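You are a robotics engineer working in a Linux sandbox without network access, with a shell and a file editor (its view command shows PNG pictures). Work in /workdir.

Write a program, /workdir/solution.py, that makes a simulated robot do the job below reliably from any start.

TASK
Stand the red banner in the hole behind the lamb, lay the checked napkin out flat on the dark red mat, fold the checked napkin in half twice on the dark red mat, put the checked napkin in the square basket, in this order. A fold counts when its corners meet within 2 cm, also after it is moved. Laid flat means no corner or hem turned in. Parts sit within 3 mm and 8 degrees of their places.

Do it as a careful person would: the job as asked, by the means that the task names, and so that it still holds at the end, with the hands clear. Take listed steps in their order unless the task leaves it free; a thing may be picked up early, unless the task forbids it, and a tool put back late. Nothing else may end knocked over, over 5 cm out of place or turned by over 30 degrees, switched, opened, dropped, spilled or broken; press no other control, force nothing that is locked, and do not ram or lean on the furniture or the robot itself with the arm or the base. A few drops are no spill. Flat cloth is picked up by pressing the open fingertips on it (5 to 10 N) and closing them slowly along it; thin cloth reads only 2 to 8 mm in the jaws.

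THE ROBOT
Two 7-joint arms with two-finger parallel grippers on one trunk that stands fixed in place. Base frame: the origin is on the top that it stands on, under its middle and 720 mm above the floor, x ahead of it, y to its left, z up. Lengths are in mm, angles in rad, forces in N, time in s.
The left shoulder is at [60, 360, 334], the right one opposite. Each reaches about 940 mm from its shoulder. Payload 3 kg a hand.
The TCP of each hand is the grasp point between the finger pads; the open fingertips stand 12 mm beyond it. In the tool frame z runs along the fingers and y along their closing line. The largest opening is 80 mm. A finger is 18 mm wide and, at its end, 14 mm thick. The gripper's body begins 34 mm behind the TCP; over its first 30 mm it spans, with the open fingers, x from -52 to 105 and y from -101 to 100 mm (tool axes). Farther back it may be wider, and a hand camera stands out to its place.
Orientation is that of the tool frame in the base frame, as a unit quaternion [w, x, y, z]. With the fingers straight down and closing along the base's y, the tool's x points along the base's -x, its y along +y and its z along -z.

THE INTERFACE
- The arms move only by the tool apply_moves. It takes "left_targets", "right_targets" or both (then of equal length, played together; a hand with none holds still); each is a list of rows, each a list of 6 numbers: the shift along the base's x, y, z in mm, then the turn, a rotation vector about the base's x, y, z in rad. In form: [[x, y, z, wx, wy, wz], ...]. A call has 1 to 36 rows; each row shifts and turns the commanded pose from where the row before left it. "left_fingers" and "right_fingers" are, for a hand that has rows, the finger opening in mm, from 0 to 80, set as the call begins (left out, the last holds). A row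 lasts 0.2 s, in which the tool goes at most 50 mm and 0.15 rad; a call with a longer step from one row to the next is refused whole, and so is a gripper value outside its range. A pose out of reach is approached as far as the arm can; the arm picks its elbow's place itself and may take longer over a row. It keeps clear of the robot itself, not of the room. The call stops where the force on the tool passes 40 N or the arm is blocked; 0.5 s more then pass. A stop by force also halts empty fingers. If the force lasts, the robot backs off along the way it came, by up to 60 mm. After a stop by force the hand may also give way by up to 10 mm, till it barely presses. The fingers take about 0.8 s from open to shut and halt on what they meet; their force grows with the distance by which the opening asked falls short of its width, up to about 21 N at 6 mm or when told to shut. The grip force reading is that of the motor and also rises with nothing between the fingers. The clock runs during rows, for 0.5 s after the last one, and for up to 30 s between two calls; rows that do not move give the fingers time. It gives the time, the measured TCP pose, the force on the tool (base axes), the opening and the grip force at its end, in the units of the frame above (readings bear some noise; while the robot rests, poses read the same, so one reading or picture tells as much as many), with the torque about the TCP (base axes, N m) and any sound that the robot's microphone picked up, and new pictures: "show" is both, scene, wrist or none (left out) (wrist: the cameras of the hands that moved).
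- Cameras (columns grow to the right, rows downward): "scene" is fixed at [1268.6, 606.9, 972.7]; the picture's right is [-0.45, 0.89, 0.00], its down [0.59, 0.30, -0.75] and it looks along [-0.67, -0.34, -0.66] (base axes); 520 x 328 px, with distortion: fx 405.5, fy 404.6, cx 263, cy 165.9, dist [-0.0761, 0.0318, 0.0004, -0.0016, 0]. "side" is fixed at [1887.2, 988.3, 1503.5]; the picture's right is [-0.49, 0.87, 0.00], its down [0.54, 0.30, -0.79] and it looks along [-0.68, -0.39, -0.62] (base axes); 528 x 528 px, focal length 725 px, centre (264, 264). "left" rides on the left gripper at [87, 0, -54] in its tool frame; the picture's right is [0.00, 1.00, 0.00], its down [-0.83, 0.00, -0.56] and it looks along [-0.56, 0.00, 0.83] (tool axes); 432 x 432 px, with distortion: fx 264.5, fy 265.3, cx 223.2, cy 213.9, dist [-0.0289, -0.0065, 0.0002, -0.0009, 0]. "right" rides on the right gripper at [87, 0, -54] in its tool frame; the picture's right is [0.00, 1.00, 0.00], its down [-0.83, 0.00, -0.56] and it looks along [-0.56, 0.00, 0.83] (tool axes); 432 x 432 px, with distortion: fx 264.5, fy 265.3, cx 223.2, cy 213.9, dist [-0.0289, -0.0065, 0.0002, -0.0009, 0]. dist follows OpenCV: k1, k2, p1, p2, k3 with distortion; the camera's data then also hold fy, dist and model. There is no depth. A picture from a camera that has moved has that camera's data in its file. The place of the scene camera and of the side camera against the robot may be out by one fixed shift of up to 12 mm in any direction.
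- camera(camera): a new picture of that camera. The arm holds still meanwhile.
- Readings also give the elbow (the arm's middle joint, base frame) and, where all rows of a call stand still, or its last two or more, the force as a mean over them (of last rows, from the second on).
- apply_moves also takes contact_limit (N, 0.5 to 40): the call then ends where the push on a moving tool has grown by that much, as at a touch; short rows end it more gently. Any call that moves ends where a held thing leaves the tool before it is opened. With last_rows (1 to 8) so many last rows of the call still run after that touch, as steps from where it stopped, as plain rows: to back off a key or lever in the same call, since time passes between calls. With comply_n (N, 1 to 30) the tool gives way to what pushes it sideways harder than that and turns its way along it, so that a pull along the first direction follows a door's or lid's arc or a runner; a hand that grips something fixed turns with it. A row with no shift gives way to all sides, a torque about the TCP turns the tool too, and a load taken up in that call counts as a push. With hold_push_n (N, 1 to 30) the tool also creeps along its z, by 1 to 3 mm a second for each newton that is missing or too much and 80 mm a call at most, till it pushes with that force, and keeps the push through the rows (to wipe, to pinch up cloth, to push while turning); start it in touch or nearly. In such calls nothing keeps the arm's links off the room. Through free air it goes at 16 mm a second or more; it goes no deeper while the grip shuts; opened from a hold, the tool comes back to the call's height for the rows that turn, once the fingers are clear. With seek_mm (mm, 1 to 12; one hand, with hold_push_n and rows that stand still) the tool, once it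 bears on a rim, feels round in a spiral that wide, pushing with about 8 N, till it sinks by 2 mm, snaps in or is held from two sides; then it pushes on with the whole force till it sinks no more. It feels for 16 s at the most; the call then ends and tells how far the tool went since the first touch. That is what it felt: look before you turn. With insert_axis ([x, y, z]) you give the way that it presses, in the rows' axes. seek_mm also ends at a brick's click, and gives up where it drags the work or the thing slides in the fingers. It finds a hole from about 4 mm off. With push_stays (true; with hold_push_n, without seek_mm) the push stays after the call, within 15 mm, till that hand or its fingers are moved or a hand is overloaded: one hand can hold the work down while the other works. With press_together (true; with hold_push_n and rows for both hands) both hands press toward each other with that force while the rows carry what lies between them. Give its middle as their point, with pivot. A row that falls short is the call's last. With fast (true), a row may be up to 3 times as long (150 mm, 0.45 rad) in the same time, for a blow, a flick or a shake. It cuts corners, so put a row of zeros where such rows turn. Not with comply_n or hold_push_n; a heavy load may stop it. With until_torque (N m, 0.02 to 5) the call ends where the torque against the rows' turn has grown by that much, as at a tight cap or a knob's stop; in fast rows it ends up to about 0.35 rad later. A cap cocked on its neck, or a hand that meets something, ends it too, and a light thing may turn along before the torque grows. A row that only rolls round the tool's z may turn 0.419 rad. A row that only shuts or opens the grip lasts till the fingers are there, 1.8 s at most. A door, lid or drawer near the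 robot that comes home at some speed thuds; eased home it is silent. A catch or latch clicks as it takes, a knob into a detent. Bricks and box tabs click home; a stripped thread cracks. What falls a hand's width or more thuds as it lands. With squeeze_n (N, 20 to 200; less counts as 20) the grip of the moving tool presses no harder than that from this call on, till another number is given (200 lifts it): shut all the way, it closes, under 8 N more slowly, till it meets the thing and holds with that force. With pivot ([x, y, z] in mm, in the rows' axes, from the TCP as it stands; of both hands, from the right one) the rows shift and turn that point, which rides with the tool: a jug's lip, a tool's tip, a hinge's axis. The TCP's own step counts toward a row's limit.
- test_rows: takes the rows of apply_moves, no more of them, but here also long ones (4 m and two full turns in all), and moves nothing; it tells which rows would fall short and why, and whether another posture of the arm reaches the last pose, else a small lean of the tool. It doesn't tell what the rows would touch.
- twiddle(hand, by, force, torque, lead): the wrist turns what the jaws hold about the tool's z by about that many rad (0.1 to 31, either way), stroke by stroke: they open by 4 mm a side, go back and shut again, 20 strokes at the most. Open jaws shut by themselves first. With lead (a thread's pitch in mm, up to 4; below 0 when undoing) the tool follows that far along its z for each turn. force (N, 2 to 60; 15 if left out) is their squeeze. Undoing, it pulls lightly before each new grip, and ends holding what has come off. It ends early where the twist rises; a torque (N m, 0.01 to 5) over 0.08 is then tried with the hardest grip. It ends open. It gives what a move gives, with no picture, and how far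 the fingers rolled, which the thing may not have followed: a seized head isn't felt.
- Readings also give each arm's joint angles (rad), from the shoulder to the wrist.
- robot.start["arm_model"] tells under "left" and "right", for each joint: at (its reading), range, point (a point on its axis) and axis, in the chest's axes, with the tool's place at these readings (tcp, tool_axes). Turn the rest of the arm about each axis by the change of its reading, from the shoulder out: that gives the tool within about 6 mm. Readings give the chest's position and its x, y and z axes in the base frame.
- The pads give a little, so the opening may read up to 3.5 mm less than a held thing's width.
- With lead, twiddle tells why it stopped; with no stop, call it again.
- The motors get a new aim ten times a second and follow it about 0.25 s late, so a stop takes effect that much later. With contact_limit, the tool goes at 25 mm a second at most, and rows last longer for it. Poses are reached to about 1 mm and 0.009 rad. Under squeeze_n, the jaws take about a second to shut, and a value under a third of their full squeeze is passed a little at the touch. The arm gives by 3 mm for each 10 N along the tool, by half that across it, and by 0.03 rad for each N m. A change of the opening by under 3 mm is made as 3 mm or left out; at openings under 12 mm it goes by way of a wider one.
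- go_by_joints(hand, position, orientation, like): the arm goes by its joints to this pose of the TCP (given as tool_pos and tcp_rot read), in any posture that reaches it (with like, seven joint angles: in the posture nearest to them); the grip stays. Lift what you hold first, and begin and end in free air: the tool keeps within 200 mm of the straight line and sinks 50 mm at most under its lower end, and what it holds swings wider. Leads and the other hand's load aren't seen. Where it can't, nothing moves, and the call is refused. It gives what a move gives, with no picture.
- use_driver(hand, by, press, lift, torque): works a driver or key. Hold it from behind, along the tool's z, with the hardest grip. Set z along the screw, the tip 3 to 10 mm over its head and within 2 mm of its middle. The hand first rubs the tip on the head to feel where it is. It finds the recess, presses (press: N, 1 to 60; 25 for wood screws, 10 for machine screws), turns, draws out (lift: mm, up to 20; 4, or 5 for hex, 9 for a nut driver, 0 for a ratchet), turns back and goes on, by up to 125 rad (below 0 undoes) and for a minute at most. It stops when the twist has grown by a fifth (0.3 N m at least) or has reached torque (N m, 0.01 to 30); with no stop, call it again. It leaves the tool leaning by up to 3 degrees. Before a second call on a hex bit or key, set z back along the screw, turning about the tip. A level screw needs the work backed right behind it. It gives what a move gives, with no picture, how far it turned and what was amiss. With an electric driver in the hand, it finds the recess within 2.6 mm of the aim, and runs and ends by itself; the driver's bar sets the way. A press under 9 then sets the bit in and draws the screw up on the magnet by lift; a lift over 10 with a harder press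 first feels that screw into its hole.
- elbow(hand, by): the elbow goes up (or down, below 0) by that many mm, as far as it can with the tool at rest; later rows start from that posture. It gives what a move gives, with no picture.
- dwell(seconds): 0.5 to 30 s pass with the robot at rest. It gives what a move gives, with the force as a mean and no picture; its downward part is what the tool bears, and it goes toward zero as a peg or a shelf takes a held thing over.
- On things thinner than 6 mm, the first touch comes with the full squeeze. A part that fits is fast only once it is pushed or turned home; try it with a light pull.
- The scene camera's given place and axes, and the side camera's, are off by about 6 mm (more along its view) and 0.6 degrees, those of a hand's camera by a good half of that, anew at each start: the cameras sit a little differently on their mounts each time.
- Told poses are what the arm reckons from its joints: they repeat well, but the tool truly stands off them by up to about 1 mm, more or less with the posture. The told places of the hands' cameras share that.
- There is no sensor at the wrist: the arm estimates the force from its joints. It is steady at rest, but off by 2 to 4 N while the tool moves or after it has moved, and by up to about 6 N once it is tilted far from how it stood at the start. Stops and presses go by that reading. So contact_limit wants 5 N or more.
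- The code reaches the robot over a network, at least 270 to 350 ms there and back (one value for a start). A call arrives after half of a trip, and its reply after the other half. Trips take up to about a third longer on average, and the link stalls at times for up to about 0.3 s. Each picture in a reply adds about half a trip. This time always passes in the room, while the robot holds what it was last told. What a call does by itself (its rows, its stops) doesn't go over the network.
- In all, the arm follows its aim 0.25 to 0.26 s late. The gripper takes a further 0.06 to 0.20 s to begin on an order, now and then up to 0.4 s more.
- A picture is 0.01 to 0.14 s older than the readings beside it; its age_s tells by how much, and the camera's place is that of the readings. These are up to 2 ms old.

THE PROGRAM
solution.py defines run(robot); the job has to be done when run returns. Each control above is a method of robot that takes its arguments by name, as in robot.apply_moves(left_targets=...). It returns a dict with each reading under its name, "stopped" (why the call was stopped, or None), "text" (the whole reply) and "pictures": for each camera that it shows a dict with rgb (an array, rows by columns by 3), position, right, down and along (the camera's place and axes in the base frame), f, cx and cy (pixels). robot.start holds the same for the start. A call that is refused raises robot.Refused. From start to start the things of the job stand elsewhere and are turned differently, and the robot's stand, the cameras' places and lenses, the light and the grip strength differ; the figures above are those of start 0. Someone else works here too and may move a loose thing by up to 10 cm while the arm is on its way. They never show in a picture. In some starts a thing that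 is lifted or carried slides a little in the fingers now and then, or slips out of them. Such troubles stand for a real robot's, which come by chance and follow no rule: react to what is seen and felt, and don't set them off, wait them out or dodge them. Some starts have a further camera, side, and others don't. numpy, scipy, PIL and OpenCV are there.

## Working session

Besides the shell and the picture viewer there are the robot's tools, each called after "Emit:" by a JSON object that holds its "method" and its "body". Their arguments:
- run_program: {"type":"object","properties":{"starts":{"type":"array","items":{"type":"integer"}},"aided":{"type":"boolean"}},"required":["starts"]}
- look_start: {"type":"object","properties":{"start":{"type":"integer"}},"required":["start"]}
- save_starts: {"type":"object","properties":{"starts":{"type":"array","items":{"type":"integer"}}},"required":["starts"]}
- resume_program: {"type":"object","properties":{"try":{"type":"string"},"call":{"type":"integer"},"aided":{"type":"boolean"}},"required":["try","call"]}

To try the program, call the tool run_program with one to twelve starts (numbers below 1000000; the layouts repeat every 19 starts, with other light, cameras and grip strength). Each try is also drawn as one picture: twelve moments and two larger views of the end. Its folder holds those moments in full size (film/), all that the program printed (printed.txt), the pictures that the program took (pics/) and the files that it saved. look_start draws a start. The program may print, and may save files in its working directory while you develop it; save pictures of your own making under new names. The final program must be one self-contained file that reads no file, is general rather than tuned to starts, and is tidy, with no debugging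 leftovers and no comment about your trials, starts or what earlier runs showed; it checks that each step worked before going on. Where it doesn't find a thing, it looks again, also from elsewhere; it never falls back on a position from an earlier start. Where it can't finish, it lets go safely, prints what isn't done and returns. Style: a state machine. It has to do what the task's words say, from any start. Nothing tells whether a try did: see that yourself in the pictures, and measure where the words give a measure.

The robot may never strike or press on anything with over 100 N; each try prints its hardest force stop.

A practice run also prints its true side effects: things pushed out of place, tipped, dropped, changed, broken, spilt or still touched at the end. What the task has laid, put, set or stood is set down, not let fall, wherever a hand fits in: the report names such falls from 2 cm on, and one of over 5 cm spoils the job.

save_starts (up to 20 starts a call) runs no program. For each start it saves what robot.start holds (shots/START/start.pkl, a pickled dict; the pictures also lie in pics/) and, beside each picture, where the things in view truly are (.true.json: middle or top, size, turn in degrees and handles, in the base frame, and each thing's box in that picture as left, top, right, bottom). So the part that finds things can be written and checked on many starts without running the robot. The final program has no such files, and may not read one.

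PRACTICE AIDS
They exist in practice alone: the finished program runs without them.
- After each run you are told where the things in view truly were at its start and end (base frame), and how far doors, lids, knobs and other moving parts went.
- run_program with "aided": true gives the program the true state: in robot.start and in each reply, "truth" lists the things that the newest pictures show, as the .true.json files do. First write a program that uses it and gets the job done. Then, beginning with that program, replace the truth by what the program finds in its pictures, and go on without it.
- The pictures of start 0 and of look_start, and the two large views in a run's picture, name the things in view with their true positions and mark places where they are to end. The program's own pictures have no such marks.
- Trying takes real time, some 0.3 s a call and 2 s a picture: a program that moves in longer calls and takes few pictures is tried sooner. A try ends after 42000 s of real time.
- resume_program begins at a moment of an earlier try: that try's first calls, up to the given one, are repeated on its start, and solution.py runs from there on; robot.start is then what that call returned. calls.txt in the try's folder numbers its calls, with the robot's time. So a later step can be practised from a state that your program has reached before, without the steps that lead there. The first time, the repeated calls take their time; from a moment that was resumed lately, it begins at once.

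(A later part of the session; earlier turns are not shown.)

Emit:
{"method": "run_program", "body": {"starts": [196,197,198,199,200,201,202,203,204,205,206,207], "aided": true}}

```text
start 196: the program ran to its end; ended at 362 s after 117 calls; force stops 0; side effects: none; picture: runs/106_start196/film.png
truly, at the start (base frame, mm): plaster lamb middle [268.0, 437.0, 40.0], turned 177.0 degrees; easter banner middle [476.0, 413.0, 73.0], turned -57.0 degrees; checked napkin middle [599.0, 522.0, 11.0], its own corners [[504.0, 640.0, 1.0], [507.0, 424.0, 1.0], [690.0, 392.0, 1.0], [683.0, 627.0, 1.0]], 48% lying open; dark red mat top [394.0, 46.0, 4.0], turned -91.0 degrees; square basket top [361.0, 613.0, 5.0], turned -90.0 degrees; dark red mat middle [394.0, 46.0, 2.0], turned -91.0 degrees; dye bowl middle [290.0, 950.0, 80.0], turned 0.0 degrees; square basket middle [361.0, 613.0, 15.0], turned -90.0 degrees; banner block middle [462.0, 436.0, 12.0], turned -57.0 degrees
truly, at the end (base frame, mm): plaster lamb middle [269.0, 437.0, 40.0], turned 177.0 degrees; easter banner middle [341.0, 439.0, 71.0], turned 12.0 degrees; checked napkin middle [378.0, 608.0, 13.0], its own corners [[292.0, 578.0, 8.0], [279.0, 580.0, 13.0], [278.0, 584.0, 16.0], [315.0, 564.0, 6.0]], 25% lying open; dark red mat top [394.0, 46.0, 4.0], turned -91.0 degrees; square basket top [362.0, 612.0, 5.0], turned -90.0 degrees; square basket middle [362.0, 612.0, 15.0], turned -90.0 degrees; banner block middle [462.0, 435.0, 12.0], turned -57.0 degrees; small t-shirt middle [369.0, -384.0, 52.0], its own corners (two of the hem, then the upper outer ends) [[479.0, -359.0, 55.0], [476.0, -434.0, 49.0], [397.0, -451.0, 51.0], [400.0, -321.0, 52.0]],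 the middle of its top edge [480.0, -382.0, 51.0], 29% lying open; folded t-shirt middle [376.0, -382.0, 31.0], turned -89.0 degrees; folded t-shirt middle [387.0, -389.0, 10.0], turned -91.0 degrees; white egg middle [546.0, 942.0, 71.0], turned 0.0 degrees; dye bowl middle [290.0, 950.0, 80.0], turned 0.0 degrees; white egg middle [494.0, 994.0, 71.0], turned 0.0 degrees; boiled egg tray middle [520.0, 1020.0, 50.0], turned 90.0 degrees
{low:0} find plan [0.48] fetc [0.73] spre [0.99] smoo [1.00] fold [0.52/6,10] fold [0.26/16] s0=0.26/39 n0=0.26/42 s0=0.26/42 n0=0.25/43 tow_ [0.25/43] t=362 real 644

start 197: the program ran to its end; ended at 373 s after 122 calls; force stops 0; side effects: none; picture: runs/106_start197/film.png
truly, at the start (base frame, mm): plaster lamb middle [273.0, 198.0, 40.0], turned 173.0 degrees; easter banner middle [403.0, 216.0, 73.0], turned -95.0 degrees; checked napkin middle [599.0, 322.0, 11.0], its own corners [[504.0, 440.0, 1.0], [507.0, 224.0, 1.0], [690.0, 192.0, 1.0], [683.0, 427.0, 1.0]], 48% lying open; dark red mat top [402.0, -154.0, 4.0], turned -90.0 degrees; square basket top [361.0, 413.0, 5.0], turned -90.0 degrees; square basket middle [361.0, 413.0, 15.0], turned -90.0 degrees; white egg middle [546.0, 742.0, 71.0], turned 0.0 degrees; dark red mat middle [402.0, -154.0, 2.0], turned -90.0 degrees; banner block middle [405.0, 243.0, 12.0], turned -95.0 degrees; white egg middle [494.0, 794.0, 71.0], turned 0.0 degrees; dye bowl middle [290.0, 750.0, 80.0], turned 0.0 degrees
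truly, at the end (base frame, mm): plaster lamb middle [274.0, 198.0, 40.0], turned 173.0 degrees; easter banner middle [340.0, 175.0, 71.0], turned -37.0 degrees; checked napkin middle [376.0, 398.0, 18.0], its own corners [[296.0, 405.0, 6.0], [272.0, 385.0, 8.0], [279.0, 380.0, 18.0], [290.0, 377.0, 6.0]], 19% lying open; dark red mat top [402.0, -154.0, 4.0], turned -90.0 degrees; square basket top [358.0, 412.0, 5.0], turned -90.0 degrees; square basket middle [358.0, 412.0, 15.0], turned -90.0 degrees; banner block middle [405.0, 243.0, 12.0], turned -95.0 degrees; small t-shirt middle [369.0, -584.0, 52.0], its own corners (two of the hem, then the upper outer ends) [[479.0, -559.0, 55.0], [476.0, -634.0, 49.0], [397.0, -651.0, 51.0], [400.0, -521.0, 52.0]], the middle of its top edge [480.0, -582.0, 51.0], 29% lying open; folded t-shirt middle [376.0, -582.0, 31.0], turned -89.0 degrees; folded t-shirt middle [387.0, -589.0, 10.0], turned -91.0 degrees; white egg middle [546.0, 742.0, 71.0], turned 0.0 degrees; dye bowl middle [290.0, 750.0, 80.0], turned 0.0 degrees; white egg middle [494.0, 794.0, 71.0], turned 0.0 degrees; dark red mat middle [402.0, -154.0, 2.0], turned -90.0 degrees
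check_basket: the napkin does not lie folded in the basket
{low:1} find plan [0.48] fetc [0.77] spre [0.99] smoo [1.00] fold [0.53/9,13] fold [0.27/16] s0=0.19/27 n0=0.20/27 s0=0.20/27 n0=0.19/33 tow_ [0.19/33] [0.19/33] t=373 real 652

start 198: the program ran to its end; ended at 371 s after 122 calls; force stops 0; side effects: none; picture: runs/106_start198/film.png
truly, at the start (base frame, mm): plaster lamb middle [288.0, 199.0, 40.0], turned 172.0 degrees; easter banner middle [464.0, 207.0, 73.0], turned -57.0 degrees; checked napkin middle [599.0, 322.0, 11.0], its own corners [[504.0, 440.0, 1.0], [507.0, 224.0, 1.0], [690.0, 192.0, 1.0], [683.0, 427.0, 1.0]], 48% lying open; dark red mat top [413.0, -155.0, 4.0], turned -89.0 degrees; square basket top [361.0, 413.0, 5.0], turned -90.0 degrees; square basket middle [361.0, 413.0, 15.0], turned -90.0 degrees; banner block middle [449.0, 230.0, 12.0], turned -57.0 degrees; dark red mat middle [413.0, -155.0, 2.0], turned -89.0 degrees
truly, at the end (base frame, mm): plaster lamb middle [288.0, 199.0, 40.0], turned 172.0 degrees; easter banner middle [356.0, 180.0, 71.0], turned -29.0 degrees; checked napkin middle [379.0, 408.0, 11.0], its own corners [[291.0, 385.0, 13.0], [287.0, 373.0, 15.0], [289.0, 378.0, 12.0], [290.0, 378.0, 8.0]], 25% lying open; dark red mat top [413.0, -155.0, 4.0], turned -89.0 degrees; square basket top [361.0, 413.0, 5.0], turned -90.0 degrees; square basket middle [361.0, 413.0, 15.0], turned -90.0 degrees; banner block middle [449.0, 229.0, 12.0], turned -57.0 degrees; small t-shirt middle [369.0, -584.0, 52.0], its own corners (two of the hem, then the upper outer ends) [[479.0, -559.0, 55.0], [476.0, -634.0, 49.0], [397.0, -651.0, 51.0], [400.0, -521.0, 52.0]],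 the middle of its top edge [480.0, -582.0, 51.0], 29% lying open; folded t-shirt middle [376.0, -582.0, 31.0], turned -89.0 degrees; folded t-shirt middle [387.0, -589.0, 10.0], turned -91.0 degrees; white egg middle [546.0, 742.0, 71.0], turned 0.0 degrees; dye bowl middle [290.0, 750.0, 80.0], turned 0.0 degrees; white egg middle [494.0, 794.0, 71.0], turned 0.0 degrees; dark red mat middle [413.0, -155.0, 2.0], turned -89.0 degrees; boiled egg tray middle [520.0, 820.0, 50.0], turned 90.0 degrees
{low:0} find plan [0.48] fetc [0.73] spre [1.00] smoo [1.00] fold [0.53/7,9] fold [0.28/21] s19=0.28/21 n0=0.26/10 s19=0.26/24 n0=0.25/11 s0=0.25/11 n0=0.25/13 tow_ [0.25/13] t=371 real 663

start 199: the program ran to its end; ended at 366 s after 118 calls; force stops 2, the hardest at 53 N; side effects: none; picture: runs/106_start199/film.png
truly, at the start (base frame, mm): plaster lamb middle [278.0, 445.0, 40.0], turned 171.0 degrees; easter banner middle [438.0, 410.0, 73.0], turned -93.0 degrees; checked napkin middle [599.0, 522.0, 11.0], its own corners [[504.0, 640.0, 1.0], [507.0, 424.0, 1.0], [690.0, 392.0, 1.0], [683.0, 627.0, 1.0]], 48% lying open; dark red mat top [394.0, 48.0, 4.0], turned -92.0 degrees; square basket top [361.0, 613.0, 5.0], turned -90.0 degrees; dark red mat middle [394.0, 48.0, 2.0], turned -92.0 degrees; banner block middle [439.0, 437.0, 12.0], turned -93.0 degrees; square basket middle [361.0, 613.0, 15.0], turned -90.0 degrees
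truly, at the end (base frame, mm): plaster lamb middle [277.0, 444.0, 40.0], turned 171.0 degrees; easter banner middle [348.0, 445.0, 71.0], turned 17.0 degrees; checked napkin middle [380.0, 610.0, 11.0], its own corners [[291.0, 565.0, 6.0], [301.0, 556.0, 9.0], [308.0, 561.0, 7.0], [320.0, 567.0, 6.0]], 25% lying open; dark red mat top [394.0, 48.0, 4.0], turned -92.0 degrees; square basket top [364.0, 605.0, 5.0], turned -89.0 degrees; square basket middle [364.0, 605.0, 15.0], turned -89.0 degrees; banner block middle [439.0, 437.0, 12.0], turned -93.0 degrees; small t-shirt middle [369.0, -384.0, 52.0], its own corners (two of the hem, then the upper outer ends) [[479.0, -359.0, 55.0], [476.0, -434.0, 49.0], [397.0, -451.0, 51.0], [400.0, -321.0, 52.0]], the middle of its top edge [480.0, -382.0, 51.0], 29% lying open; folded t-shirt middle [376.0, -382.0, 31.0], turned -89.0 degrees; folded t-shirt middle [387.0, -389.0, 10.0], turned -91.0 degrees; white egg middle [546.0, 942.0, 71.0], turned 0.0 degrees; dye bowl middle [290.0, 950.0, 80.0], turned 0.0 degrees; white egg middle [494.0, 994.0, 71.0], turned 0.0 degrees
{low:1} find plan [0.48] fetc [0.76] spre [1.00] smoo [1.00] fold [0.52/7,11] fold [0.26/20] s13=0.26/30 n9=0.26/27 s9=0.26/27 n12=0.25/29 tow_ [0.25/29] t=366 real 658

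start 200: the program ran to its end; ended at 375 s after 128 calls; force stops 0; side effects: none; picture: runs/106_start200/film.png
truly, at the start (base frame, mm): plaster lamb middle [241.0, 214.0, 40.0], turned 162.0 degrees; easter banner middle [447.0, 212.0, 73.0], turned -98.0 degrees; checked napkin middle [599.0, 322.0, 11.0], its own corners [[504.0, 440.0, 1.0], [507.0, 224.0, 1.0], [690.0, 192.0, 1.0], [683.0, 427.0, 1.0]], 48% lying open; dark red mat top [405.0, -152.0, 4.0], turned -91.0 degrees; square basket top [361.0, 413.0, 5.0], turned -90.0 degrees; square basket middle [361.0, 413.0, 15.0], turned -90.0 degrees; white egg middle [546.0, 742.0, 71.0], turned 0.0 degrees; dye bowl middle [290.0, 750.0, 80.0], turned 0.0 degrees; dark red mat middle [405.0, -152.0, 2.0], turned -91.0 degrees; white egg middle [494.0, 794.0, 71.0], turned 0.0 degrees; boiled egg tray middle [520.0, 820.0, 50.0], turned 90.0 degrees
truly, at the end (base frame, mm): plaster lamb middle [241.0, 215.0, 40.0], turned 162.0 degrees; easter banner middle [307.0, 187.0, 71.0], turned -32.0 degrees; checked napkin middle [371.0, 407.0, 15.0], its own corners [[292.0, 372.0, 9.0], [275.0, 359.0, 15.0], [283.0, 361.0, 6.0], [289.0, 366.0, 6.0]], 21% lying open; dark red mat top [405.0, -152.0, 4.0], turned -91.0 degrees; square basket top [361.0, 413.0, 5.0], turned -90.0 degrees; square basket middle [361.0, 413.0, 15.0], turned -90.0 degrees; banner block middle [451.0, 239.0, 12.0], turned -98.0 degrees; small t-shirt middle [369.0, -584.0, 52.0], its own corners (two of the hem, then the upper outer ends) [[479.0, -559.0, 55.0], [476.0, -634.0, 49.0], [397.0, -651.0, 51.0], [400.0, -521.0, 52.0]], the middle of its top edge [480.0, -582.0, 51.0], 29% lying open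; folded t-shirt middle [376.0, -582.0, 31.0], turned -89.0 degrees; folded t-shirt middle [387.0, -589.0, 10.0], turned -91.0 degrees; white egg middle [546.0, 742.0, 71.0], turned 0.0 degrees; dye bowl middle [290.0, 750.0, 80.0], turned 0.0 degrees; white egg middle [494.0, 794.0, 71.0], turned 0.0 degrees
check_basket: the napkin does not lie folded in the basket
{low:0} find plan [0.48] fetc [0.72] spre [0.99] smoo [1.00] fold [0.53/10,10] fold [0.27/20] s20=0.27/20 n0=0.26/16 s0=0.22/26 n0=0.22/24 s0=0.22/24 n0=0.21/22 tow_ [0.21/22] [0.21/22] t=375 real 656

start 201: the program ran to its end; ended at 372 s after 122 calls; force stops 0; side effects: none; picture: runs/106_start201/film.png
truly, at the start (base frame, mm): plaster lamb middle [214.0, 226.0, 40.0], turned 154.0 degrees; easter banner middle [355.0, 222.0, 73.0], turned -94.0 degrees; checked napkin middle [599.0, 322.0, 11.0], its own corners [[504.0, 440.0, 1.0], [507.0, 224.0, 1.0], [690.0, 192.0, 1.0], [683.0, 427.0, 1.0]], 48% lying open; dark red mat top [414.0, -150.0, 4.0], turned -90.0 degrees; square basket top [361.0, 413.0, 5.0], turned -90.0 degrees; square basket middle [361.0, 413.0, 15.0], turned -90.0 degrees; dark red mat middle [414.0, -150.0, 2.0], turned -90.0 degrees; banner block middle [357.0, 249.0, 12.0], turned -94.0 degrees; white egg middle [546.0, 742.0, 71.0], turned 0.0 degrees; white egg middle [494.0, 794.0, 71.0], turned 0.0 degrees; dye bowl middle [290.0, 750.0, 80.0], turned 0.0 degrees; boiled egg tray middle [520.0, 820.0, 50.0], turned 90.0 degrees
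truly, at the end (base frame, mm): plaster lamb middle [214.0, 226.0, 40.0], turned 154.0 degrees; easter banner middle [275.0, 188.0, 71.0], turned -43.0 degrees; checked napkin middle [382.0, 411.0, 11.0], its own corners [[292.0, 395.0, 13.0], [283.0, 398.0, 30.0], [291.0, 396.0, 31.0], [294.0, 394.0, 13.0]], 26% lying open; dark red mat top [414.0, -150.0, 4.0], turned -90.0 degrees; square basket top [361.0, 413.0, 5.0], turned -90.0 degrees; square basket middle [361.0, 413.0, 15.0], turned -90.0 degrees; banner block middle [355.0, 249.0, 12.0], turned -93.0 degrees; small t-shirt middle [369.0, -584.0, 52.0], its own corners (two of the hem, then the upper outer ends) [[479.0, -559.0, 55.0], [476.0, -634.0, 49.0], [397.0, -651.0, 51.0], [400.0, -521.0, 52.0]], the middle of its top edge [480.0, -582.0, 51.0], 29% lying open; folded t-shirt middle [376.0, -582.0, 31.0], turned -89.0 degrees; folded t-shirt middle [387.0, -589.0, 10.0], turned -91.0 degrees; white egg middle [546.0, 742.0, 71.0], turned 0.0 degrees; dye bowl middle [290.0, 750.0, 80.0], turned 0.0 degrees; white egg middle [494.0, 794.0, 71.0], turned 0.0 degrees; boiled egg tray middle [520.0, 820.0, 50.0], turned 90.0 degrees; dark red mat middle [414.0, -150.0, 2.0], turned -90.0 degrees
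{low:1} find plan [0.48] fetc [0.74] spre [1.00] smoo [1.00] fold [0.52/6,12] fold [0.27/17] s19=0.26/24 n0=0.25/25 s0=0.25/25 n0=0.26/21 tow_ [0.26/21] t=371 real 678

start 202: the program ran to its end; ended at 365 s after 123 calls; force stops 0; side effects: none; picture: runs/106_start202/film.png
truly, at the start (base frame, mm): plaster lamb middle [257.0, 237.0, 40.0], turned 166.0 degrees; easter banner middle [459.0, 201.0, 73.0], turned -88.0 degrees; checked napkin middle [599.0, 322.0, 11.0], its own corners [[504.0, 440.0, 1.0], [507.0, 224.0, 1.0], [690.0, 192.0, 1.0], [683.0, 427.0, 1.0]], 48% lying open; dark red mat top [417.0, -155.0, 4.0], turned -90.0 degrees; square basket top [361.0, 413.0, 5.0], turned -90.0 degrees; square basket middle [361.0, 413.0, 15.0], turned -90.0 degrees; banner block middle [457.0, 228.0, 12.0], turned -87.0 degrees; dye bowl middle [290.0, 750.0, 80.0], turned 0.0 degrees; dark red mat middle [417.0, -155.0, 2.0], turned -90.0 degrees; white egg middle [546.0, 742.0, 71.0], turned 0.0 degrees; white egg middle [494.0, 794.0, 71.0], turned 0.0 degrees
truly, at the end (base frame, mm): plaster lamb middle [256.0, 238.0, 40.0], turned 166.0 degrees; easter banner middle [324.0, 214.0, 71.0], turned -29.0 degrees; checked napkin middle [377.0, 416.0, 11.0], its own corners [[288.0, 375.0, 9.0], [290.0, 370.0, 18.0], [290.0, 371.0, 18.0], [292.0, 372.0, 8.0]], 26% lying open; dark red mat top [417.0, -155.0, 4.0], turned -90.0 degrees; square basket top [361.0, 418.0, 5.0], turned -90.0 degrees; square basket middle [361.0, 418.0, 15.0], turned -90.0 degrees; banner block middle [458.0, 228.0, 12.0], turned -88.0 degrees; small t-shirt middle [369.0, -584.0, 52.0], its own corners (two of the hem, then the upper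 outer ends) [[479.0, -559.0, 55.0], [476.0, -634.0, 49.0], [397.0, -651.0, 51.0], [400.0, -521.0, 52.0]], the middle of its top edge [480.0, -582.0, 51.0], 29% lying open; folded t-shirt middle [376.0, -582.0, 31.0], turned -89.0 degrees; folded t-shirt middle [387.0, -589.0, 10.0], turned -91.0 degrees; white egg middle [546.0, 742.0, 71.0], turned 0.0 degrees; dye bowl middle [290.0, 750.0, 80.0], turned 0.0 degrees; white egg middle [494.0, 794.0, 71.0], turned 0.0 degrees; boiled egg tray middle [520.0, 820.0, 50.0], turned 90.0 degrees; dark red mat middle [417.0, -155.0, 2.0], turned -90.0 degrees
{low:0} find plan [0.48] fetc [0.77] spre [1.00] smoo [1.00] fold [0.53/8,10] fold [0.27/14] s16=0.27/14 n0=0.26/18 s0=0.26/9 n0=0.25/9 s0=0.25/9 n0=0.26/10 tow_ [0.26/10] t=365 real 628

start 203: the program ran to its end; ended at 221 s after 76 calls; force stops 0; side effects: none; picture: runs/106_start203/film.png
truly, at the start (base frame, mm): plaster lamb middle [285.0, 226.0, 40.0], turned -171.0 degrees; easter banner middle [445.0, 206.0, 73.0], turned -69.0 degrees; checked napkin middle [599.0, 322.0, 11.0], its own corners [[504.0, 440.0, 1.0], [507.0, 224.0, 1.0], [690.0, 192.0, 1.0], [683.0, 427.0, 1.0]], 48% lying open; dark red mat top [447.0, -157.0, 4.0], turned -90.0 degrees; square basket top [361.0, 413.0, 5.0], turned -90.0 degrees; square basket middle [361.0, 413.0, 15.0], turned -90.0 degrees; dark red mat middle [447.0, -157.0, 2.0], turned -90.0 degrees; banner block middle [435.0, 232.0, 12.0], turned -69.0 degrees; dye bowl middle [290.0, 750.0, 80.0], turned 0.0 degrees; white egg middle [546.0, 742.0, 71.0], turned 0.0 degrees
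truly, at the end (base frame, mm): plaster lamb middle [286.0, 226.0, 40.0], turned -171.0 degrees; easter banner middle [355.0, 223.0, 71.0], turned -21.0 degrees; checked napkin middle [475.0, 55.0, 12.0], its own corners [[632.0, 61.0, 5.0], [333.0, 72.0, 5.0], [332.0, 63.0, 6.0], [613.0, 47.0, 5.0]], 36% lying open; dark red mat top [447.0, -157.0, 4.0], turned -90.0 degrees; square basket top [361.0, 413.0, 5.0], turned -90.0 degrees; small t-shirt middle [369.0, -584.0, 52.0], its own corners (two of the hem, then the upper outer ends) [[479.0, -559.0, 55.0], [476.0, -634.0, 49.0], [397.0, -651.0, 51.0], [400.0, -521.0, 52.0]], the middle of its top edge [480.0, -582.0, 51.0], 29% lying open; folded t-shirt middle [376.0, -582.0, 31.0], turned -89.0 degrees; folded t-shirt middle [387.0, -589.0, 10.0], turned -91.0 degrees; banner block middle [435.0, 231.0, 12.0], turned -69.0 degrees; dark red mat middle [447.0, -157.0, 2.0], turned -90.0 degrees
fold_once: the left hand fell short of its aim
{low:1} find plan [0.48] fetc [0.72] spre [0.99] smoo [1.00] fold [0.36/9,24] t=221 real 285

start 204: the program ran to its end; ended at 362 s after 117 calls; force stops 0; side effects: none; picture: runs/106_start204/film.png
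truly, at the start (base frame, mm): plaster lamb middle [251.0, 217.0, 40.0], turned -159.0 degrees; easter banner middle [406.0, 202.0, 73.0], turned -100.0 degrees; checked napkin middle [599.0, 322.0, 11.0], its own corners [[504.0, 440.0, 1.0], [507.0, 224.0, 1.0], [690.0, 192.0, 1.0], [683.0, 427.0, 1.0]], 48% lying open; dark red mat top [420.0, -154.0, 4.0], turned -91.0 degrees; square basket top [361.0, 413.0, 5.0], turned -90.0 degrees; square basket middle [361.0, 413.0, 15.0], turned -90.0 degrees; white egg middle [546.0, 742.0, 71.0], turned 0.0 degrees; dark red mat middle [420.0, -154.0, 2.0], turned -91.0 degrees; white egg middle [494.0, 794.0, 71.0], turned 0.0 degrees; dye bowl middle [290.0, 750.0, 80.0], turned 0.0 degrees; banner block middle [411.0, 229.0, 12.0], turned -100.0 degrees
truly, at the end (base frame, mm): plaster lamb middle [251.0, 217.0, 40.0], turned -159.0 degrees; easter banner middle [317.0, 222.0, 71.0], turned -25.0 degrees; checked napkin middle [379.0, 411.0, 15.0], its own corners [[293.0, 383.0, 18.0], [290.0, 367.0, 15.0], [292.0, 369.0, 16.0], [292.0, 380.0, 6.0]], 24% lying open; dark red mat top [420.0, -154.0, 4.0], turned -91.0 degrees; square basket top [361.0, 413.0, 5.0], turned -90.0 degrees; square basket middle [361.0, 413.0, 15.0], turned -90.0 degrees; banner block middle [411.0, 229.0, 12.0], turned -100.0 degrees; small t-shirt middle [369.0, -584.0, 52.0], its own corners (two of the hem, then the upper outer ends) [[479.0, -559.0, 55.0], [476.0, -634.0, 49.0], [397.0, -651.0, 51.0], [400.0, -521.0, 52.0]], the middle of its top edge [480.0, -582.0, 51.0], 29% lying open; folded t-shirt middle [376.0, -582.0, 31.0], turned -89.0 degrees; folded t-shirt middle [387.0, -589.0, 10.0], turned -91.0 degrees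; white egg middle [546.0, 742.0, 71.0], turned 0.0 degrees; dye bowl middle [290.0, 750.0, 80.0], turned 0.0 degrees; white egg middle [494.0, 794.0, 71.0], turned 0.0 degrees; dark red mat middle [420.0, -154.0, 2.0], turned -91.0 degrees; boiled egg tray middle [520.0, 820.0, 50.0], turned 90.0 degrees
{low:0} find plan [0.48] fetc [0.72] spre [0.98] smoo [1.00] fold [0.53/5,11] fold [0.28/22] s25=0.26/33 n20=0.25/22 s20=0.25/22 n14=0.24/17 tow_ [0.24/17] t=362 real 627

start 205: the program ran to its end; ended at 360 s after 125 calls; force stops 0; side effects: none; picture: runs/106_start205/film.png
truly, at the start (base frame, mm): plaster lamb middle [286.0, 211.0, 40.0], turned -159.0 degrees; easter banner middle [460.0, 209.0, 73.0], turned -105.0 degrees; checked napkin middle [599.0, 322.0, 11.0], its own corners [[504.0, 440.0, 1.0], [507.0, 224.0, 1.0], [690.0, 192.0, 1.0], [683.0, 427.0, 1.0]], 48% lying open; dark red mat top [432.0, -155.0, 4.0], turned -90.0 degrees; square basket top [361.0, 413.0, 5.0], turned -90.0 degrees; white egg middle [546.0, 742.0, 71.0], turned 0.0 degrees; square basket middle [361.0, 413.0, 15.0], turned -90.0 degrees; white egg middle [494.0, 794.0, 71.0], turned 0.0 degrees; dye bowl middle [290.0, 750.0, 80.0], turned 0.0 degrees; boiled egg tray middle [520.0, 820.0, 50.0], turned 90.0 degrees; white egg middle [546.0, 846.0, 71.0], turned 0.0 degrees; banner block middle [467.0, 235.0, 12.0], turned -105.0 degrees; white egg middle [494.0, 898.0, 71.0], turned 0.0 degrees; dark red mat middle [432.0, -155.0, 2.0], turned -90.0 degrees
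truly, at the end (base frame, mm): plaster lamb middle [286.0, 211.0, 40.0], turned -159.0 degrees; easter banner middle [352.0, 215.0, 71.0], turned -26.0 degrees; checked napkin middle [376.0, 402.0, 12.0], its own corners [[286.0, 372.0, 15.0], [279.0, 368.0, 19.0], [282.0, 366.0, 18.0], [301.0, 371.0, 7.0]], 25% lying open; dark red mat top [432.0, -155.0, 4.0], turned -90.0 degrees; square basket top [364.0, 406.0, 5.0], turned -89.0 degrees; square basket middle [364.0, 406.0, 15.0], turned -89.0 degrees; banner block middle [468.0, 234.0, 12.0], turned -106.0 degrees; small t-shirt middle [369.0, -584.0, 52.0], its own corners (two of the hem, then the upper outer ends) [[479.0, -559.0, 55.0], [476.0, -634.0, 49.0], [397.0, -651.0, 51.0], [400.0, -521.0, 52.0]], the middle of its top edge [480.0, -582.0, 51.0], 29% lying open; folded t-shirt middle [376.0, -582.0, 31.0], turned -89.0 degrees; folded t-shirt middle [387.0, -589.0, 10.0], turned -91.0 degrees; white egg middle [546.0, 742.0, 71.0], turned 0.0 degrees; dye bowl middle [290.0, 750.0, 80.0], turned 0.0 degrees; white egg middle [494.0, 794.0, 71.0], turned 0.0 degrees; dark red mat middle [432.0, -155.0, 2.0], turned -90.0 degrees
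{low:1} find plan [0.48] fetc [0.76] spre [0.99] smoo [1.00] fold [0.52/11,11] fold [0.28/22] s20=0.28/22 n0=0.27/13 s18=0.26/35 n0=0.24/25 s0=0.24/25 n0=0.25/25 tow_ [0.25/25] t=359 real 626

start 206: the program ran to its end; ended at 420 s after 146 calls; force stops 0; side effects: none; picture: runs/106_start206/film.png
truly, at the start (base frame, mm): plaster lamb middle [229.0, 228.0, 40.0], turned -163.0 degrees; easter banner middle [341.0, 224.0, 73.0], turned -95.0 degrees; checked napkin middle [599.0, 322.0, 11.0], its own corners [[504.0, 440.0, 1.0], [507.0, 224.0, 1.0], [690.0, 192.0, 1.0], [683.0, 427.0, 1.0]], 48% lying open; dark red mat top [404.0, -149.0, 4.0], turned -91.0 degrees; square basket top [361.0, 413.0, 5.0], turned -90.0 degrees; square basket middle [361.0, 413.0, 15.0], turned -90.0 degrees; white egg middle [546.0, 742.0, 71.0], turned 0.0 degrees; dark red mat middle [404.0, -149.0, 2.0], turned -91.0 degrees; banner block middle [343.0, 251.0, 12.0], turned -95.0 degrees; white egg middle [494.0, 794.0, 71.0], turned 0.0 degrees; dye bowl middle [290.0, 750.0, 80.0], turned 0.0 degrees; boiled egg tray middle [520.0, 820.0, 50.0], turned 90.0 degrees; white egg middle [546.0, 846.0, 71.0], turned 0.0 degrees
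truly, at the end (base frame, mm): plaster lamb middle [229.0, 228.0, 40.0], turned -163.0 degrees; easter banner middle [295.0, 227.0, 71.0], turned -30.0 degrees; checked napkin middle [377.0, 401.0, 16.0], its own corners [[288.0, 368.0, 6.0], [281.0, 368.0, 13.0], [283.0, 370.0, 14.0], [291.0, 368.0, 6.0]], 21% lying open; dark red mat top [404.0, -149.0, 4.0], turned -91.0 degrees; square basket top [361.0, 413.0, 5.0], turned -90.0 degrees; square basket middle [361.0, 413.0, 15.0], turned -90.0 degrees; banner block middle [343.0, 251.0, 12.0], turned -95.0 degrees; small t-shirt middle [369.0, -584.0, 52.0], its own corners (two of the hem, then the upper outer ends) [[479.0, -559.0, 55.0], [476.0, -634.0, 49.0], [397.0, -651.0, 51.0], [400.0, -521.0, 52.0]], the middle of its top edge [480.0, -582.0, 51.0], 29% lying open; folded t-shirt middle [376.0, -582.0, 31.0], turned -89.0 degrees; folded t-shirt middle [387.0, -589.0, 10.0], turned -91.0 degrees; dye bowl middle [290.0, 750.0, 80.0], turned 0.0 degrees
fold_again: the left hand fell short of its aim
check_basket: the napkin does not lie folded in the basket
{low:0} find plan [0.48] fetc [0.79] spre [1.00] smoo [1.00] fold [0.52/4,10] fold [0.52/4,10] fold [0.28/24] s23=0.28/24 n9=0.27/10 s16=0.22/26 n0=0.21/10 s0=0.21/10 n0=0.21/12 tow_ [0.21/12] [0.21/12] t=420 real 667

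start 207: the program ran to its end; ended at 390 s after 129 calls; force stops 0; side effects: none; picture: runs/106_start207/film.png
truly, at the start (base frame, mm): plaster lamb middle [267.0, 217.0, 40.0], turned -179.0 degrees; easter banner middle [392.0, 206.0, 73.0], turned -73.0 degrees; checked napkin middle [599.0, 322.0, 11.0], its own corners [[504.0, 440.0, 1.0], [507.0, 224.0, 1.0], [690.0, 192.0, 1.0], [683.0, 427.0, 1.0]], 48% lying open; dark red mat top [424.0, -152.0, 4.0], turned -92.0 degrees; square basket top [361.0, 413.0, 5.0], turned -90.0 degrees; square basket middle [361.0, 413.0, 15.0], turned -90.0 degrees; dark red mat middle [424.0, -152.0, 2.0], turned -92.0 degrees; white egg middle [546.0, 742.0, 71.0], turned 0.0 degrees; banner block middle [383.0, 232.0, 12.0], turned -73.0 degrees; white egg middle [494.0, 794.0, 71.0], turned 0.0 degrees; dye bowl middle [290.0, 750.0, 80.0], turned 0.0 degrees; boiled egg tray middle [520.0, 820.0, 50.0], turned 90.0 degrees; white egg middle [546.0, 846.0, 71.0], turned 0.0 degrees
truly, at the end (base frame, mm): plaster lamb middle [267.0, 216.0, 40.0], turned -179.0 degrees; easter banner middle [335.0, 203.0, 71.0], turned -28.0 degrees; checked napkin middle [373.0, 399.0, 16.0], its own corners [[293.0, 361.0, 7.0], [275.0, 357.0, 10.0], [281.0, 355.0, 10.0], [305.0, 359.0, 6.0]], 21% lying open; dark red mat top [424.0, -153.0, 4.0], turned -92.0 degrees; square basket top [365.0, 408.0, 5.0], turned -88.0 degrees; square basket middle [365.0, 408.0, 15.0], turned -88.0 degrees; banner block middle [384.0, 231.0, 12.0], turned -73.0 degrees; small t-shirt middle [369.0, -584.0, 52.0], its own corners (two of the hem, then the upper outer ends) [[479.0, -559.0, 55.0], [476.0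, -634.0, 49.0], [397.0, -651.0, 51.0], [400.0, -521.0, 52.0]], the middle of its top edge [480.0, -582.0, 51.0], 29% lying open; folded t-shirt middle [376.0, -582.0, 31.0], turned -89.0 degrees; folded t-shirt middle [387.0, -589.0, 10.0], turned -91.0 degrees; white egg middle [546.0, 742.0, 71.0], turned 0.0 degrees; dye bowl middle [290.0, 750.0, 80.0], turned 0.0 degrees; white egg middle [494.0, 794.0, 71.0], turned 0.0 degrees; dark red mat middle [424.0, -153.0, 2.0], turned -92.0 degrees
check_basket: the napkin does not lie folded in the basket
{low:1} find plan [0.48] fetc [0.81] spre [1.00] smoo [1.00] fold [0.52/8,11] fold [0.26/25] s25=0.26/25 n16=0.26/17 s0=0.23/33 n0=0.21/31 s0=0.21/31 n0=0.21/30 tow_ [0.21/30] [0.21/30] t=389 real 687
```

```bash
cd /workdir; cp -r src tmp/src_106; cd dev; python3 f2.py 106 107; cd ..; for s in 196 197 198 199 200 201 202 204 205 206 207; do awk '/== tow/{print n; exit} /nap Q/{n=$0}' runs/106_start$s/log.txt; done; awk '/== fold_once/{f=1} f' runs/106_start203/log.txt | cut -c1-260 | sed -n 2,10p;  awk '/== fold_again/{f=1} f' runs/106_start206/log.txt | cut -c1-260 | sed -n 2,7p
```

```text
106/204 L-1,0 R+0,-123 cr-8 w2.9,2.1 F6,8 H-9,-7;-4,-3 -> Q22 d=-6,-15
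106/205 L-1,-0 R+1,-123 cr-5 w2.3,1.8 F4,4 H-7,-8;-6,-3 -> Q21 d=-6,-14
106/207 L-1,-2 R+1,-126 cr-8 w2.2,1.8 F3,5 H-9,-7;-4,-5 -> Q25 d=-10,-14
106/206 L-0,0 R+2,-124 cr-5 w4.5,1.9 F5,8 H-7,-7;-4,-2 -> Q24 d=-6,-13
106/198 L+1,0 R+2,-123 cr-5 w3.0,2.0 F4,7 H-8,-5;-5,-2 -> Q20 d=-7,-12
106/199 L+0,-0 R-0,-124 cr-8 w4.4,1.9 F9,6 H-7,-8;-1,-7 -> Q20 d=-1,-12
106/200 L-2,-1 R-2,-124 cr-10 w2.2,1.8 F1,6 H-6,-8;-5,-3 -> Q20 d=-8,-12
106/202 L-3,-1 R-1,-125 cr-9 w7.0,1.9 F5,3 H-8,-6;-4,-5 -> Q13 d=-2,-8
106/196 L+1,1 R+3,-123 cr-6 w2.8,2.0 F3,6 H-7,-7;-6,-2 -> Q16 d=-4,-4
106/197 L-2,-0 R-1,-124 cr-9 w7.8,6.0 F7,3 H-7,-6;-7,0 -> Q16 d=-2,+1
106/201 L+3,1 R+4,-123 cr-4 w2.9,2.4 F3,4 H-11,-4;-4,-5 -> Q17 d=-3,+11
      nap Q16 c1=460,28,8 top30 rel3,2,1 (-6,-15,0) (-10,-9,1) (-5,-13,3)
      nap Q16 c1=467,19,18 top26 rel3,2,1 (-6,-14,0) (-10,-6,2) (0,-6,13)
      nap Q20 c1=460,16,11 top22 rel3,2,1 (-6,-9,0) (-12,-17,1) (-8,-17,6)
      nap Q20 c1=458,35,7 top30 rel3,2,1 (0,-6,1) (-1,-20,1) (-1,-10,2)
      nap Q20 c1=462,18,16 top32 rel3,2,1 (-6,-6,0) (-14,-14,2) (-8,-15,11)
      nap Q17 c1=458,24,7 top21 rel3,2,1 (-2,-10,1) (-6,5,0) (-2,7,2)
      nap Q13 c1=465,19,14 top31 rel3,2,1 (-2,-5,0) (-7,-11,4) (0,-9,9)
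      nap Q22 c1=456,16,7 top23 rel3,2,1 (-5,-9,0) (-10,-20,1) (-6,-19,2)
      nap Q21 c1=459,16,16 top22 rel3,2,1 (-4,-8,0) (-10,-18,1) (-5,-18,11)
      nap Q24 c1=459,28,7 top22 rel3,2,1 (-5,-9,1) (-12,-21,1) (-5,-14,2)
      nap Q25 c1=459,15,11 top32 rel3,2,1 (-6,-10,0) (-15,-20,1) (-10,-17,6)
  #58 t177 l [347.8, -56.1, 201.5] F[-3, 1, -1] w43.0 
  #59 t183 r [619.7, -47.6, 199.2] F[1, -1, 0] w43.0 
  #60 elbow right -1.861 -2.166 [619.6, -48.5, 199.6]
  #61 t187 l [347.8, -55.3, 51.3] F[-4, 0, 0] w43.0 | r [619.6, -48.0, 49.8] F[0, -1, 0] w43.0 
  #62 t190 l [347.5, -56.2, 18.1] F[-3, 0, 1] w43.0 | r [620.4, -47.8, 17.6] F[0, -2, 5] w43.0 
  #63 t193 l [348.3, -56.8, 18.1] F[-6, -1, 6] w1.8 | r [619.9, -47.6, 17.6] F[2, 1, 3] w1.8 
  #64 t195 l [347.2, -56.4, 33.8] F[-6, 0, 0] w1.8 | r [619.9, -47.1, 33.8] F[0, 0, 0] w1.8 
  #65 t198 l [347.0, -56.0, 170.3] F[-2, -1, -2] w1.8 | r [620.2, -47.8, 170.3] F[1, 0, -1] w1.8 
  #66 t200 l [333.0, 56.5, 169.9] F[0, 1, 0] w1.8 | r [607.8, 52.4, 170.1] F[0, 0, 1] w1.8  right hand out of reach, approached as far as the arm can: row 6 (row 6: joint 1 at its end (1 is at the shoulder); short by 7.0 mm and 0.0 rad)
  #74 t229 l [472.8, 16.7, 200.2] F[-1, 1, 0] w46.1 
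  #75 elbow left 2.358 2.358 [472.8, 16.7, 200.2]
  #76 t234 r [471.4, -109.1, 198.7] F[0, 1, 1] w46.2 
  #77 t237 l [472.7, 16.0, 161.3] F[-2, -1, 0] w46.1 | r [471.8, -109.1, 124.0] F[0, 0, 1] w46.2  left hand out of reach, approached as far as the arm can: row 2 (row 2: the arm would meet the other arm; short by 36.0 mm and 0.0 rad)
  #78 t239 l [472.6, 16.2, 161.2] F[-2, -1, 0] w43.0 | r [471.6, -109.0, 123.9] F[0, 1, 0] w43.2 
  #79 t240 l [472.6, 16.3, 161.1] F[-2, -1, 0] w80.0 | r [471.5, -109.0, 123.8] F[0, 1, 0] w80.0 
```

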